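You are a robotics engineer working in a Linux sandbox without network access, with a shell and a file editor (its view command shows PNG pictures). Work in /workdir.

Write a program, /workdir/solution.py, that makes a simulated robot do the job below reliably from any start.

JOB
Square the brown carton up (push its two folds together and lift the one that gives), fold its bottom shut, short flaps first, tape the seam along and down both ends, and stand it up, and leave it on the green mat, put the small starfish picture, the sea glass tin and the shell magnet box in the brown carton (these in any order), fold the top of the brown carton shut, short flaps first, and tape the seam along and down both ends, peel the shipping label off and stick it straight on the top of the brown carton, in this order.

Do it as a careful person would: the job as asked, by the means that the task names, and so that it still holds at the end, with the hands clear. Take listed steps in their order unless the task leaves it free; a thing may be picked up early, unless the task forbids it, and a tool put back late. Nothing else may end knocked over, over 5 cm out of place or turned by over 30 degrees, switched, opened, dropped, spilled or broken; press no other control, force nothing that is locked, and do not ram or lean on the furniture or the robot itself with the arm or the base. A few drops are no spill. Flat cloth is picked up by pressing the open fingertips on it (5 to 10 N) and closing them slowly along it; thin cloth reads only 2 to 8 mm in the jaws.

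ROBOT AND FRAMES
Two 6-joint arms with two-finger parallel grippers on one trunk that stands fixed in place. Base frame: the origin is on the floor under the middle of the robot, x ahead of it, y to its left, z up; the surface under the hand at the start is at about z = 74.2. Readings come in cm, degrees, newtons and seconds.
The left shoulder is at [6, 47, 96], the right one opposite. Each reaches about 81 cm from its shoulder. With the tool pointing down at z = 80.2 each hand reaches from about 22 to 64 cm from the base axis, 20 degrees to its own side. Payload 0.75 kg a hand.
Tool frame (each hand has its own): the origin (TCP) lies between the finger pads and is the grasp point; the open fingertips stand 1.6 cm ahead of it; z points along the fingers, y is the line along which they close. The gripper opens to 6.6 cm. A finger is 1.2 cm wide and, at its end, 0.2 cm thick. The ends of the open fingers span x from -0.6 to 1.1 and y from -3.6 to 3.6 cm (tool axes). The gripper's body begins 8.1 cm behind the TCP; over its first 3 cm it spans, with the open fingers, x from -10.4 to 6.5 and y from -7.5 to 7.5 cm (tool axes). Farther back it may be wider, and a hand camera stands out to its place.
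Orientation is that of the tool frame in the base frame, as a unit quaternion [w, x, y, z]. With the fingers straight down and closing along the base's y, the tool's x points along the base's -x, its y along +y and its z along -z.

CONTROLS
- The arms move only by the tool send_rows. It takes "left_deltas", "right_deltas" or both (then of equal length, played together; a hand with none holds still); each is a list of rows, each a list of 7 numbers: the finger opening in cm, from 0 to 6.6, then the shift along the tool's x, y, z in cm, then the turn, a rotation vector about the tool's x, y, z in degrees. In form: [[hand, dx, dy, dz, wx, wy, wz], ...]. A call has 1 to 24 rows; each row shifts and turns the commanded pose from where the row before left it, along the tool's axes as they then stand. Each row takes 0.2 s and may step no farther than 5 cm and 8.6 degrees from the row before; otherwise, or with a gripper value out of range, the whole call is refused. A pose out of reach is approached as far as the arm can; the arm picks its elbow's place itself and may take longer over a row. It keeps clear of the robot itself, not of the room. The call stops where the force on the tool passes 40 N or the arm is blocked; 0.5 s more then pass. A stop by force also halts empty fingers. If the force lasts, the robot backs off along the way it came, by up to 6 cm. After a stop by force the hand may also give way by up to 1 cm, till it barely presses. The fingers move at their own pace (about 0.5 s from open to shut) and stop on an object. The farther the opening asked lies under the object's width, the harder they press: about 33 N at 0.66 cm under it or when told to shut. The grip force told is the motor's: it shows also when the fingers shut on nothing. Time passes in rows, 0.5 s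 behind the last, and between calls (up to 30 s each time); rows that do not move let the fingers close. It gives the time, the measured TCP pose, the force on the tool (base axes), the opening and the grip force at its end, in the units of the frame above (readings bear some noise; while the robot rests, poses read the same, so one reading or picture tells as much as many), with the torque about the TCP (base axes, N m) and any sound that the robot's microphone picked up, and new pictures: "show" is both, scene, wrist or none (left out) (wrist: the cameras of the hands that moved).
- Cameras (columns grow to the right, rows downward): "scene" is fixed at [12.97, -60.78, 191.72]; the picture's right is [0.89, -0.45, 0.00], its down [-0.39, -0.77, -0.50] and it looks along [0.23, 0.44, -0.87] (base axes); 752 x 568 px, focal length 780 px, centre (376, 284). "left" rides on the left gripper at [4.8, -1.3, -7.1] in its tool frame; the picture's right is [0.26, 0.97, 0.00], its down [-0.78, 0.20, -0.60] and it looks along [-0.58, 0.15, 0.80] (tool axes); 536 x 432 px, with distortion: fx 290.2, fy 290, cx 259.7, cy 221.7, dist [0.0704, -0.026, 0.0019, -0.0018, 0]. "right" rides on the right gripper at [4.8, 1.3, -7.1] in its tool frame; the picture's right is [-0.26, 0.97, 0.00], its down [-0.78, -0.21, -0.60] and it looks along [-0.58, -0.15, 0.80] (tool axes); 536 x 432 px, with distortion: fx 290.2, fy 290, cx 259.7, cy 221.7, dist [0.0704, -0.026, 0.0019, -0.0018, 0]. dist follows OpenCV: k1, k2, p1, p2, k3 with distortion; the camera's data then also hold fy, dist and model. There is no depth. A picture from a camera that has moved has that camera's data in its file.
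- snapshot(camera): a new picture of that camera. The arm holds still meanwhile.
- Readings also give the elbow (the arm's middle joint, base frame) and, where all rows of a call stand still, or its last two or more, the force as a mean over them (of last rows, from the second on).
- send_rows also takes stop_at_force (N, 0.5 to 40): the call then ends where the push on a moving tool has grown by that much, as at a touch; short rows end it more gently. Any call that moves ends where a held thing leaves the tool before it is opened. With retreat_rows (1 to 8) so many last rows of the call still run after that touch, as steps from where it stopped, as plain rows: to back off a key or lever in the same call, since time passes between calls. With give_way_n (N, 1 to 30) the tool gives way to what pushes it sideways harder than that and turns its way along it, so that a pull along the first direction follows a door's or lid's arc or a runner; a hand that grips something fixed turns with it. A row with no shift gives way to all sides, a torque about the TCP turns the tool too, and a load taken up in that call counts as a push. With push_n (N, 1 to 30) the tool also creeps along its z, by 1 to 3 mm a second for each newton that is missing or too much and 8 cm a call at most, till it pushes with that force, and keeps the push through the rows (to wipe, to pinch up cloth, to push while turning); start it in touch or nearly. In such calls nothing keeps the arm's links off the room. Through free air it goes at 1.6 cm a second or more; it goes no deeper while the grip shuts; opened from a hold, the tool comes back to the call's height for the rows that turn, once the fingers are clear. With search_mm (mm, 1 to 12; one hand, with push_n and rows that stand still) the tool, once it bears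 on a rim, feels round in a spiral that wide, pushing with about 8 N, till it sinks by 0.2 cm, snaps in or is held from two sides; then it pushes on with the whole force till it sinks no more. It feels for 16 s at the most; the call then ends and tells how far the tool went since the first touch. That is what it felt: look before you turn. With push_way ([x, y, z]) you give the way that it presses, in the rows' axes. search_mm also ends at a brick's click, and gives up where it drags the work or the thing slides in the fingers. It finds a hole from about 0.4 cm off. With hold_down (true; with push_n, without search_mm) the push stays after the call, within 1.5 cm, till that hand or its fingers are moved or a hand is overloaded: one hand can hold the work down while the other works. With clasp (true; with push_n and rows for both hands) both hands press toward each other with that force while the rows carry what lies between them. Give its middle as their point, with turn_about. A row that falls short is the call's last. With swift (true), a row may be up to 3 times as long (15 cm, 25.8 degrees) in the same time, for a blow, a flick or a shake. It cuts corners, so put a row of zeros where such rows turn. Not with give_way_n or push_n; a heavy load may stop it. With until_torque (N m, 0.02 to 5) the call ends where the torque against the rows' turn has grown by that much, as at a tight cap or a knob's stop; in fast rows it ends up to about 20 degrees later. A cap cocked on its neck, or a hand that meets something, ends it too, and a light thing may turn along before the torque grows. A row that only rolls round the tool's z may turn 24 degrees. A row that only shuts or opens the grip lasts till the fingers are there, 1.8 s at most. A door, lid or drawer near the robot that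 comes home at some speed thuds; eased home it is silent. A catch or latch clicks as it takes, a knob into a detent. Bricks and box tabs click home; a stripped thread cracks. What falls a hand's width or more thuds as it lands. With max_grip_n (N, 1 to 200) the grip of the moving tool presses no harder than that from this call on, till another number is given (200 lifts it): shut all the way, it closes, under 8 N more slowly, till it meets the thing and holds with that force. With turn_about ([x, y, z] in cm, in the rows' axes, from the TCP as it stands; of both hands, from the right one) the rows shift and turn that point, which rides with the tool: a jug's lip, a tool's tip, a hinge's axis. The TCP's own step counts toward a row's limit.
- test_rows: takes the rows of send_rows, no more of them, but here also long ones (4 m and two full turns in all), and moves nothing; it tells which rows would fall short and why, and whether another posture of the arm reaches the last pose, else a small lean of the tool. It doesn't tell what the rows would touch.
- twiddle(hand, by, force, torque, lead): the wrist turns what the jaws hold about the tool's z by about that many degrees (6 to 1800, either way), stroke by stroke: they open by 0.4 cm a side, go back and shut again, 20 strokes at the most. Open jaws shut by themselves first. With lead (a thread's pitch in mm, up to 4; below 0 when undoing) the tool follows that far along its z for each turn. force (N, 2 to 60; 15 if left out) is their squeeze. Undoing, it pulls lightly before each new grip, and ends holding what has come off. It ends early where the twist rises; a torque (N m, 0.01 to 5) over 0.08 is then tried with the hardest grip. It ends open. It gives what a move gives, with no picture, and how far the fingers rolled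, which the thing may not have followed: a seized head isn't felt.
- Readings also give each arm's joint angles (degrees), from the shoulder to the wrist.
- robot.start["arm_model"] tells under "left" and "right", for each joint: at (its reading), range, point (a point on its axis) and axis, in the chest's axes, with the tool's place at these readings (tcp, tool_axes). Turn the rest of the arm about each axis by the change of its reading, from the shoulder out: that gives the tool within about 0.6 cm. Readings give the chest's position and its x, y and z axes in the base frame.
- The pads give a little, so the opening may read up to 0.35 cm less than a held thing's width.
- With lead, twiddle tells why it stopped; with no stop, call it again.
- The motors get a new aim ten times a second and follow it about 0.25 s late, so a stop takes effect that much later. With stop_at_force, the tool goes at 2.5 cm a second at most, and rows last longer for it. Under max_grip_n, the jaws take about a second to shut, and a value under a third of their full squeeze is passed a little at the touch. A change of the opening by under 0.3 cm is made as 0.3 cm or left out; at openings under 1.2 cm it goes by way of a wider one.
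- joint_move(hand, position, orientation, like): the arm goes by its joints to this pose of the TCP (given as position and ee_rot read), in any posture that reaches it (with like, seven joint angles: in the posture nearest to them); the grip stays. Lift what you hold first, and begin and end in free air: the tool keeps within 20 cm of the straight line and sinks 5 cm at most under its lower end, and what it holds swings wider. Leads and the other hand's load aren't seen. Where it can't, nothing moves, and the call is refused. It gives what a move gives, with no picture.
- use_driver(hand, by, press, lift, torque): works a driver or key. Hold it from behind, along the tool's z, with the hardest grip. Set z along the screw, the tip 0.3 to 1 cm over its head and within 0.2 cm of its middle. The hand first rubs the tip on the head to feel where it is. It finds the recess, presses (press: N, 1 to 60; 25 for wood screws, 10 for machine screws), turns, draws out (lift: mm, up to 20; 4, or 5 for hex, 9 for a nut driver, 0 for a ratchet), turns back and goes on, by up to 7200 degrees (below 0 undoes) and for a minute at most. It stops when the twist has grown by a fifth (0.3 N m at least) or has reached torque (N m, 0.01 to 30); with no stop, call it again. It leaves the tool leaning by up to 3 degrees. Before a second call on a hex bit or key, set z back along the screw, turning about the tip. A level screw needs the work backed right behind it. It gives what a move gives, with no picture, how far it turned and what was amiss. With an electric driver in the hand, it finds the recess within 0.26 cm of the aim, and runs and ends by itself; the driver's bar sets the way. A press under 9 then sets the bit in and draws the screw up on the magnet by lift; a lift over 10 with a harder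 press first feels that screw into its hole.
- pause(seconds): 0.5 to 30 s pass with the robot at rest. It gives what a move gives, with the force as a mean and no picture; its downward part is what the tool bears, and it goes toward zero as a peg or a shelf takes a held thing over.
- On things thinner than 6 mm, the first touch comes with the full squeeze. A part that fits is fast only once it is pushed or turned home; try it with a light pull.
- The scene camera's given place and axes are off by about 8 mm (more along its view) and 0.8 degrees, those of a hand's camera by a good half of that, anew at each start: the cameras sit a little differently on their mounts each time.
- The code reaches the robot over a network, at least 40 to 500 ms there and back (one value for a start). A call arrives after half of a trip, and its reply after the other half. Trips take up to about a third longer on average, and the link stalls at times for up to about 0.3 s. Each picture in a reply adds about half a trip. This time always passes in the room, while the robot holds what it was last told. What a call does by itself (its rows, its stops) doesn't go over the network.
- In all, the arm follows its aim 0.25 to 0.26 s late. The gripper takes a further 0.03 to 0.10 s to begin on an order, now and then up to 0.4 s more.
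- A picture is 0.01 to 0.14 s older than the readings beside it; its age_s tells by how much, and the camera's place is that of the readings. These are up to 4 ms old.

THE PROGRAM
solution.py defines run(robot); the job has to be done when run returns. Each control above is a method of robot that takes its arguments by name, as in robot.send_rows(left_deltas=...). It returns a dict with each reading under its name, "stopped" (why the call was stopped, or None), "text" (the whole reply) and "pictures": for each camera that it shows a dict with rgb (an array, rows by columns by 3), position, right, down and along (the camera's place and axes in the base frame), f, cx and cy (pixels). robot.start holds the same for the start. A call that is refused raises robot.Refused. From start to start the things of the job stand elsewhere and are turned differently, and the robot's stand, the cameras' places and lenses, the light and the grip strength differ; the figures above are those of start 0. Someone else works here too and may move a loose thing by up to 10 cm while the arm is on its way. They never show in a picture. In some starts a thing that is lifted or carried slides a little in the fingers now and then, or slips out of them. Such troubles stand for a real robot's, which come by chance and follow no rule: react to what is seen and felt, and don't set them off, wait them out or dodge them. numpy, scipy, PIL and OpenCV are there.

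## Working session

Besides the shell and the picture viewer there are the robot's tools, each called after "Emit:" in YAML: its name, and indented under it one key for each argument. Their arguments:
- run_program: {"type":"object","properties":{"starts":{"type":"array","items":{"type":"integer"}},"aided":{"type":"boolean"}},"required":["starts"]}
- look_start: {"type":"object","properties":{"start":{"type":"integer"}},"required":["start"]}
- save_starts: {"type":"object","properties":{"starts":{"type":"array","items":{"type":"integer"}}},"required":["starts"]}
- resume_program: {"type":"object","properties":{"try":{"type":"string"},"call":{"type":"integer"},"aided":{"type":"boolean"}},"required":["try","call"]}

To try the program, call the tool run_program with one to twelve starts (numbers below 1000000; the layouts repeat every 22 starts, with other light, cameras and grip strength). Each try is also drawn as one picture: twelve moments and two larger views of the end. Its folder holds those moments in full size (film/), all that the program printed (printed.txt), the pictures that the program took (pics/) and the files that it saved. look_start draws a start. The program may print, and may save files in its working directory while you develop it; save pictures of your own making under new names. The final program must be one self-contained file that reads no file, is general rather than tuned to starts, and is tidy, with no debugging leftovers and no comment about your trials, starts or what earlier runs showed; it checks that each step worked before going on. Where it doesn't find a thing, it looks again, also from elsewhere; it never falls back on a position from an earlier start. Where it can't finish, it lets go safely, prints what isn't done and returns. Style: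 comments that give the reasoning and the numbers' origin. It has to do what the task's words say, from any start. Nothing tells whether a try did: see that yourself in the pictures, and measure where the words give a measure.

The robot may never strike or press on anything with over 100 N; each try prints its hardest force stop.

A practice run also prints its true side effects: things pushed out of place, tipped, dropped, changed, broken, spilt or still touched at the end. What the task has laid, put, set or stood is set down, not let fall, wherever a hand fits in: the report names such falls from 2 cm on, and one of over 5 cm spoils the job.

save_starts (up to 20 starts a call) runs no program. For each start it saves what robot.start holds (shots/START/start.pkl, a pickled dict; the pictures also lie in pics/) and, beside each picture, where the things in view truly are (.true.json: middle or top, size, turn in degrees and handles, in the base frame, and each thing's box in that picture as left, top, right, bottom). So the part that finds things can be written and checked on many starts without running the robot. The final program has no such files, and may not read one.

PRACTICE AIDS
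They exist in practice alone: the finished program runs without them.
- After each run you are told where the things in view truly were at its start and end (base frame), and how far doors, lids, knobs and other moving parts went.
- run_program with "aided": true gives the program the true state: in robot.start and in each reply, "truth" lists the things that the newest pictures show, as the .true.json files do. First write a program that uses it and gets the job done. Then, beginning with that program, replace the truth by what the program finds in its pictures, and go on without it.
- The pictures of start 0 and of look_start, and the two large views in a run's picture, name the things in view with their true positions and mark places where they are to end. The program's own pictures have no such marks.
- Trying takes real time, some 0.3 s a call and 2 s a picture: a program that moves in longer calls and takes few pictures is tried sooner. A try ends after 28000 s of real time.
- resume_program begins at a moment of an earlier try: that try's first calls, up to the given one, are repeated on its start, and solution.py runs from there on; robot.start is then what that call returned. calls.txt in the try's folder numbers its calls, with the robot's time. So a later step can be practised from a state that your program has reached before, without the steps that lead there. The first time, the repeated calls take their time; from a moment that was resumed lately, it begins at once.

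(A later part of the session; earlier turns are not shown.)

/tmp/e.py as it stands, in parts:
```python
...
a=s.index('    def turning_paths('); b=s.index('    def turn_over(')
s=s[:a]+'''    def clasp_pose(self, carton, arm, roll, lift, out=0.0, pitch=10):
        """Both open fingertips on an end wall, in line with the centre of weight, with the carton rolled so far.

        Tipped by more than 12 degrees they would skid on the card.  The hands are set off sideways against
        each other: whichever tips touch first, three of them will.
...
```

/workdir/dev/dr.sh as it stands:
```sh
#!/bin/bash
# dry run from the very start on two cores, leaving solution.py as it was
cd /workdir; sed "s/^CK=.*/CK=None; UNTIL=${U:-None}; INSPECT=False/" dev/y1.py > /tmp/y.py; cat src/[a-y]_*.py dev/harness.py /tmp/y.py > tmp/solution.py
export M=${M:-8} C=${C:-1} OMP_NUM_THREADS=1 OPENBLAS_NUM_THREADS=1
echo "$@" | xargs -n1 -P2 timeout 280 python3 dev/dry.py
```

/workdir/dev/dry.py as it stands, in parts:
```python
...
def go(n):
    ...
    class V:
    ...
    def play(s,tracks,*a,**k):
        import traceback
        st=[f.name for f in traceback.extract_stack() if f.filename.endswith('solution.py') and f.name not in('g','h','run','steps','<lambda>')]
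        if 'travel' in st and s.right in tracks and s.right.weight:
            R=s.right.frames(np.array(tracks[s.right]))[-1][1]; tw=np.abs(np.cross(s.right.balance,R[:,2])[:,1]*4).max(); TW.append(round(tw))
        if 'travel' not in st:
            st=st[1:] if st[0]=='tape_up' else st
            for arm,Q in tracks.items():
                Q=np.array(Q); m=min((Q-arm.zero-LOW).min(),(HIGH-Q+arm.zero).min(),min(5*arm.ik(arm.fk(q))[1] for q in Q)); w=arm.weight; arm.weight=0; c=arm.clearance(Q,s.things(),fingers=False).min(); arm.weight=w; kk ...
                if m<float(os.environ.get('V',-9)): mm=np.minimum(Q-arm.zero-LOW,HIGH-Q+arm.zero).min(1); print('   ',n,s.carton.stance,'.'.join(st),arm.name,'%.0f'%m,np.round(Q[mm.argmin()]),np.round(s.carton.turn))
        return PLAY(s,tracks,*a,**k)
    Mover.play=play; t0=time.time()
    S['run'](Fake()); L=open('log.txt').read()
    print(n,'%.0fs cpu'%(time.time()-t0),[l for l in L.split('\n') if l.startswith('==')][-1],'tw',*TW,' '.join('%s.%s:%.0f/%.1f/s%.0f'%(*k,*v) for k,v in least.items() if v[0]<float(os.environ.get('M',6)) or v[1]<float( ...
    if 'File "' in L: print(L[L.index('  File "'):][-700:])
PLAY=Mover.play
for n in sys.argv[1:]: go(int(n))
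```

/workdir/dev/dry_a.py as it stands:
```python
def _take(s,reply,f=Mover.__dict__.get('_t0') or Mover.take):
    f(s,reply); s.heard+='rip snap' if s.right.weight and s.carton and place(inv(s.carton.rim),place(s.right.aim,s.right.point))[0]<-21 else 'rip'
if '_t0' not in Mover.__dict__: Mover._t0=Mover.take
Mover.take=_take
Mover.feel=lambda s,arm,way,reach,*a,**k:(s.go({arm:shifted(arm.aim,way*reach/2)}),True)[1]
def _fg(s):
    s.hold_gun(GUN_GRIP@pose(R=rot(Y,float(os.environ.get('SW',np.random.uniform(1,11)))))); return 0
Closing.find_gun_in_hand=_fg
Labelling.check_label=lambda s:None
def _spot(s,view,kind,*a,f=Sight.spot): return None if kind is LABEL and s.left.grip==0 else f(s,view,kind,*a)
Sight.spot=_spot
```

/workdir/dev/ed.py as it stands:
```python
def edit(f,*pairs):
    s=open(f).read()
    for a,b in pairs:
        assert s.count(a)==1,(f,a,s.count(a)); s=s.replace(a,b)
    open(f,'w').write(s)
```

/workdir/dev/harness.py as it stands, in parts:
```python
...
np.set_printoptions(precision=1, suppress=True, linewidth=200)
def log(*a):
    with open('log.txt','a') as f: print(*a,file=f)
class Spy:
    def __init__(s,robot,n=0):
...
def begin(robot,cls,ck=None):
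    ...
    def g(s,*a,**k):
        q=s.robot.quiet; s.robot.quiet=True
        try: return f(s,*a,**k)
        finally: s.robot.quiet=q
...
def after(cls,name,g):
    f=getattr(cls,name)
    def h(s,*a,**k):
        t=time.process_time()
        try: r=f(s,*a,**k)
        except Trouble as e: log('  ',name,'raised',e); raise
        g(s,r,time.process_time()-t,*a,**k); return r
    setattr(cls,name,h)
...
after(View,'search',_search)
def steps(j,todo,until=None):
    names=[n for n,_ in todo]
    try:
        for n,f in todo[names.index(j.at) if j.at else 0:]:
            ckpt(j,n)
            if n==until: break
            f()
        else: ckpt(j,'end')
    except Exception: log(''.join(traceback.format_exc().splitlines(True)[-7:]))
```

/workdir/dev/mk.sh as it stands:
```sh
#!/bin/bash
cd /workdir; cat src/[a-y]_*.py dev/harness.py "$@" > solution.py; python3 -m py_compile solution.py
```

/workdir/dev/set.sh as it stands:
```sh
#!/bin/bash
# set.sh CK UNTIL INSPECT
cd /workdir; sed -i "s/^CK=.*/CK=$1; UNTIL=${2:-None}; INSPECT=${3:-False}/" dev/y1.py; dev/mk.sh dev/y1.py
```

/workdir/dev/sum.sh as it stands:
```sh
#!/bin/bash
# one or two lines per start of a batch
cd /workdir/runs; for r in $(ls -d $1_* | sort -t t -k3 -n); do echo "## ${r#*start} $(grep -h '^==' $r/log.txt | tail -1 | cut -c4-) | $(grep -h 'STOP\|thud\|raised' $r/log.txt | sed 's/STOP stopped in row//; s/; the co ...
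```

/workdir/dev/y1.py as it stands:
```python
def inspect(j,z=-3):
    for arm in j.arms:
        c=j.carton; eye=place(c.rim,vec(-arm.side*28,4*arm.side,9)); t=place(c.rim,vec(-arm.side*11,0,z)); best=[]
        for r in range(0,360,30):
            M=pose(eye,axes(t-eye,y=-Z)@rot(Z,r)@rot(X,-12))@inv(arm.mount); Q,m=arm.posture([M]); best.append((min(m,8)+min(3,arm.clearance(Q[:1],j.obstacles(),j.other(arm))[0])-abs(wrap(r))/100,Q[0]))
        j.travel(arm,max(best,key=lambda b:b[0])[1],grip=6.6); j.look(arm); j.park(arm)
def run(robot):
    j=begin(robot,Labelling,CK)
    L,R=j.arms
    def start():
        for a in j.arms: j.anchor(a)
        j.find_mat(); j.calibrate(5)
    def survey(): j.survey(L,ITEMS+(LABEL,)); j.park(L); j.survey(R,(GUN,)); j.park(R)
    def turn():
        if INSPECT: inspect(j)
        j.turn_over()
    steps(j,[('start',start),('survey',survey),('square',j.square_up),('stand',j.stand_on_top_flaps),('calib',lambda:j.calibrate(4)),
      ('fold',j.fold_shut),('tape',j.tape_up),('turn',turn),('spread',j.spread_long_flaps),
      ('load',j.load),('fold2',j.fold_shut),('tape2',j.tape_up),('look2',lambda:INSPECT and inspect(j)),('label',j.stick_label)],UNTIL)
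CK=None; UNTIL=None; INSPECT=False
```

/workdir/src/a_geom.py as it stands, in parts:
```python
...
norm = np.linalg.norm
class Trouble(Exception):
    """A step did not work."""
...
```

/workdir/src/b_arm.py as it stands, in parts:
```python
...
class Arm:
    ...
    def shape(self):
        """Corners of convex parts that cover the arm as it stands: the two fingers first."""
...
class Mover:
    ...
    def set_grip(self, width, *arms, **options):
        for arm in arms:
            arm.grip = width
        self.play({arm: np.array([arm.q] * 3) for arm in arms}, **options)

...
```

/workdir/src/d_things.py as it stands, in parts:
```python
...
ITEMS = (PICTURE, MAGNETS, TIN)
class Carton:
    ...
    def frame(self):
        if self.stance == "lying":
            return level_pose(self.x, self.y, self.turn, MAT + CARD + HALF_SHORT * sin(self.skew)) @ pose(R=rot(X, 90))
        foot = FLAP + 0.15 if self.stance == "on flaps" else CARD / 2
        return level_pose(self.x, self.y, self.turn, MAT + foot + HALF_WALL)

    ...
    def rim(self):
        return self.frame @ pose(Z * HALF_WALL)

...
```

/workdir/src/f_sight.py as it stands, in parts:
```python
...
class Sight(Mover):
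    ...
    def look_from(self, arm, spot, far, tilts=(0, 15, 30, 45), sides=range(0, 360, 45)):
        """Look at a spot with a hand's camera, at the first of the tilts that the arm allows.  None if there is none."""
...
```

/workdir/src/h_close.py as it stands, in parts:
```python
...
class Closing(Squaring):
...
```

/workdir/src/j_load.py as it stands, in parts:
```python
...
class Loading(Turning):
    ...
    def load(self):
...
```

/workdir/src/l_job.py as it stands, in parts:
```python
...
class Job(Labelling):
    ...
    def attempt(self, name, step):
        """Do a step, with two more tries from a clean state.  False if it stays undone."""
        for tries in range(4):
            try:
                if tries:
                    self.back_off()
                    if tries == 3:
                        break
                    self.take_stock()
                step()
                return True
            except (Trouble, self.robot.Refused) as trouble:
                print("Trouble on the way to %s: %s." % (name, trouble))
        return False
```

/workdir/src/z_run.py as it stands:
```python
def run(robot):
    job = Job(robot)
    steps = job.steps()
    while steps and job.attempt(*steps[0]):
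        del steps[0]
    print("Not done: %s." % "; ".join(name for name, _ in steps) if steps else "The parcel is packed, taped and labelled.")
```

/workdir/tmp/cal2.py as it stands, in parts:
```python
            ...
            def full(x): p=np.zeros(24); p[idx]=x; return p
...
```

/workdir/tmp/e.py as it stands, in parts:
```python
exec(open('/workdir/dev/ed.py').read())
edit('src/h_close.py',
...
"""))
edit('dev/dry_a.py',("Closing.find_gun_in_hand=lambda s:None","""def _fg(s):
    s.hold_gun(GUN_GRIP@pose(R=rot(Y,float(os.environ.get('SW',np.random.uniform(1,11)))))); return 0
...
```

```bash
cd /workdir && for r in runs/07[45]_*; do awk '/^== spread/{p=1} /^== load/{print FILENAME,l; exit} p&&/carton \[/{l=$0}' $r/log.txt | cut -c1-150; done
python3 - <<'E'
exec(open('dev/ed.py').read())
edit('src/l_job.py',("except (Trouble, self.robot.Refused) as trouble:","except Exception as trouble:  # whatever it is, the hands must not be left pressing or holding"))
edit('dev/harness.py',("def log(*a):\n    with open('log.txt','a') as f: print(*a,file=f)\n","""import builtins
def log(*a):
    with open('log.txt','a') as f: builtins.print(*a,file=f)
def print(*a):
    import sys
    builtins.print(*a)
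    if sys.exc_info()[1]: log('TROUBLE',' '.join(x.name for x in traceback.extract_tb(sys.exc_info()[2]) if x.name not in('g','h','attempt')),type(sys.exc_info()[1]).__name__,str(sys.exc_info()[1])[:150])
"""),
("""            f()
""","""            if not j.attempt(n,f): log('GAVE UP',n); break
"""),
("def steps(j,todo","""after(Loading,'floor_covered',lambda j,r,t: log('   covered %.0f'%r))
after(Closing,'end_is_bare',lambda j,r,t,arm: log('   bare',arm.name,r))
after(Job,'back_off',lambda j,r,t: log('   backed off',j.robot.n))
def steps(j,todo"""))
open('dev/y1.py','w').write('''def which(robot):
    for n in range(20):
        s=pickle.load(open('/workdir/shots/%d/start.pkl'%n,'rb'))
        if norm(np.subtract(s['left_position']+s['right_position'],robot.start['left_position']+robot.start['right_position']))<0.3 and np.abs(s['pictures']['scene']['position']-np.array(robot.start['pictures']['scene']['position'])).max()<0.02: return n
def once(cls,name,g,count=1,when=lambda *a:True):
    f=getattr(cls,name); left=[count]
    def h(s,*a,**k):
        r=f(s,*a,**k)
        if left[0] and when(s,*a): left[0]-=1; log('INJECT after',name); g(s,*a)
        return r
    setattr(cls,name,h)
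def drop(j,arm,w): j.set_grip(w,arm); j.set_grip(0,arm)
def fail(j,*a): raise Trouble('injected')
def run(robot):
    n=which(robot) if not CK else None
    j=begin(robot,Job,CK); j.exp=getattr(j,'exp',EXP.get(n,'')); log('start',n,j.exp)
    if 'G' in j.exp: once(Closing,'take_gun',lambda j:drop(j,j.right,3.2),1); once(Closing,'take_gun',lambda j:drop(j,j.right,2.6),1,lambda j:j.carton.stance=='on bottom')
    if 'I' in j.exp:
        for k in ITEMS: once(Loading,'pick_up',lambda j,k:drop(j,j.left,6),1,lambda j,a,k=k:a is k)
    if 'J' in j.exp:
        f=Closing.crease; Closing.crease=lambda s,p,w,m:f(s,p,w,128 if m>140 and s.carton.stance=='on flaps' and max(s.carton.flaps[:2])<30 else m)
    if 'F' in j.exp:
        once(Closing,'pinch_and_bend',fail); once(Closing,'find_gun_in_hand',fail); once(Loading,'pick_up',fail)
        once(Mover,'feel',fail,1,lambda j,arm,way,r:j.carton.stance=='on bottom' and way@j.carton.rim[:3,0]>0)
    names='start survey square stand calib fold turn spread load fold2 peel lay smooth'.split()
    steps(j,[(n,f) for n,(_,f) in zip(names,j.steps())],UNTIL)
EXP={2:'G',13:'G',14:'I',17:'I',8:'J',19:'F'}
CK=None; UNTIL=None; INSPECT=False
''')
edit('dev/harness.py',("def steps(j,todo","""def _tape(s,f=Closing.tape_up): log('== tape%s call'%('2'*(s.carton.stance=='on bottom')),s.robot.n,'t %.0f'%s.reply['time_s']); return f(s)
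Closing.tape_up=_tape
def steps(j,todo"""))
edit('dev/dry.py',("not in('g','h','run','steps','<lambda>')","not in('g','h','run','steps','<lambda>','attempt','_tape','close_end')"),("    if 'File \"' in L:","    for l in L.split('\\n'):\n        if l.startswith(('TROUBLE','GAVE')): builtins.print('    ',l[:200])\n    if 'File \"' in L:"))
open('dev/dry_a.py','a').write('''def _fc(s,n=[0]):
    s.look_from(s.left,s.carton.frame[:3,3],33) or 1/0; return 30*sum(k not in s.places for k in ITEMS)
Loading.floor_covered=_fc
V.redness=V.blueness=0; V.sample=lambda s,im,p:np.full(p.shape[1],1 if p.shape[1]==20 else 0)
def _lf(s,*a,f=Sight.__dict__.get('_lf0') or Sight.look_from):
    v=f(s,*a)
    if v is None: builtins.print('   no look',a[1],a[3:4])
    return v
if '_lf0' not in Sight.__dict__: Sight._lf0=Sight.look_from
Sight.look_from=_lf
g['EXP'].update({2:'',13:'',14:'',17:''})
''')
edit('dev/sum.sh',("'STOP\\|thud\\|raised'","'STOP\\|thud\\|INJECT\\|GAVE\\|bare.*True'"),("grep -q 'File","grep -h TROUBLE $r/log.txt | cut -c9-200; grep -q 'File"))
E
dev/dr.sh 19 8 0 10 13 17 2>&1 | cut -c1-330
```

```text
runs/074_start10/log.txt    carton [41.8 1.7] turn -86.5 skew 90 [  9.   1. -67. -68.] err [0.2 0.5] turn 0.5 skew 1 agree 0.96 misfit 1224 cpu 1.4
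runs/074_start2/log.txt    carton [38.1 1.7] turn -84.2 skew 90 [  4.   4. -68. -60.] err [0.0 0.9] turn 1.8 skew 3 agree 0.97 misfit 3619 cpu 1.9
runs/075_start0/log.txt    carton [38.3 1.7] turn -85.0 skew 90 [  3.  32. -65. -59.] err [-0.1 0.4] turn 0.4 skew 2 agree 0.98 misfit 1800 cpu 1.3
runs/075_start10/log.txt    carton [42.1 1.7] turn -86.2 skew 90 [  8.   1. -63. -68.] err [-0.1 -0.1] turn -0.9 skew 1 agree 0.96 misfit 1240 cpu 1.3
runs/075_start4/log.txt    carton [37.9 1.8] turn -85.7 skew 90 [  2.  32. -75. -63.] err [0.1 0.3] turn 0.2 skew 1 agree 0.99 misfit 1613 cpu 1.6
runs/075_start5/log.txt    carton [38.2 1.6] turn -84.6 skew 90 [ 13.   3. -70. -65.] err [0.2 -0.3] turn 0.2 skew 1 agree 0.99 misfit 1341 cpu 0.8
runs/075_start8/log.txt    carton [38.1 1.7] turn -85.5 skew 90 [  3.  39. -71. -63.] err [0.1 0.3] turn 1.0 skew 3 agree 0.98 misfit 2729 cpu 1.9
8 22s cpu == end call 387 t 1013 tw 12 1 4 11 10 1 7 11 square_up.l:2/2.2/s33 fold_shut.l:8/9.7/s10 take_gun.r:15/-2.1/s49 tape_seam.r:24/0.6/s22 put_gun_back.r:18/-2.9/s41 load.l:16/-2.2/s29 peel_label.l:20/-1.4/s33
Trouble on the way to fold: injected.
Trouble on the way to fold: injected.
Trouble on the way to load: injected.
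Trouble on the way to fold2: injected.
19 29s cpu == end call 540 t 1355 tw 10 11 11 11 10 11 10 11 back_off.l:25/-1.0/s23 back_off.r:10/-2.9/s16 take_gun.r:11/-2.1/s30 tape_seam.r:26/0.5/s16 put_gun_back.r:10/-2.9/s16 turn_over.l:13/0.7/s44 load.l:13/-2.2/s22 peel_label.l:30/-1.4/s28
     TROUBLE close_end fold_shut fold_short_flaps fail Trouble injected
     TROUBLE close_end _tape tape_up tape_seam fail Trouble injected
     TROUBLE load put_in fail Trouble injected
     TROUBLE close_end _tape tape_up tape_seam find_wall fail Trouble injected
0 24s cpu == end call 381 t 996 tw 11 2 2 12 10 2 3 11 fold_shut.l:12/9.6/s9 take_gun.r:12/-4.9/s48 tape_seam.r:22/0.3/s22 tape_seam.l:25/11.1/s9 put_gun_back.r:14/-4.9/s39 turn_over.l:10/1.0/s42 load.l:21/-2.2/s28 peel_label.l:25/-1.4/s28
10 20s cpu == end call 386 t 1025 tw 13 14 12 2 6 14 square_up.l:6/2.5/s34 fold_shut.l:7/9.7/s12 take_gun.r:9/-3.9/s51 tape_seam.r:26/0.8/s18 put_gun_back.r:11/-4.3/s46 turn_over.l:25/0.1/s49 load.l:2/-2.2/s28 peel_label.l:28/-1.4/s37
13 22s cpu == end call 392 t 1021 tw 11 0 1 12 11 2 1 12 take_gun.r:23/-2.1/s37 tape_seam.r:26/0.3/s15 tape_seam.l:26/9.9/s10 put_gun_back.r:11/-2.9/s24 turn_over.r:8/0.8/s50 load.l:4/-2.2/s20 peel_label.l:29/-1.4/s16
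17 25s cpu == end call 382 t 1006 tw 11 2 2 11 11 4 12 fold_shut.l:7/11.5/s14 fold_shut.r:2/10.7/s26 take_gun.r:12/-3.3/s52 tape_seam.r:27/0.8/s27 put_gun_back.r:11/-3.7/s41 load.l:0/-2.2/s32 peel_label.l:20/-1.5/s21
```

```bash
cd /workdir && dev/set.sh None None False
```

```text
(no output)
```

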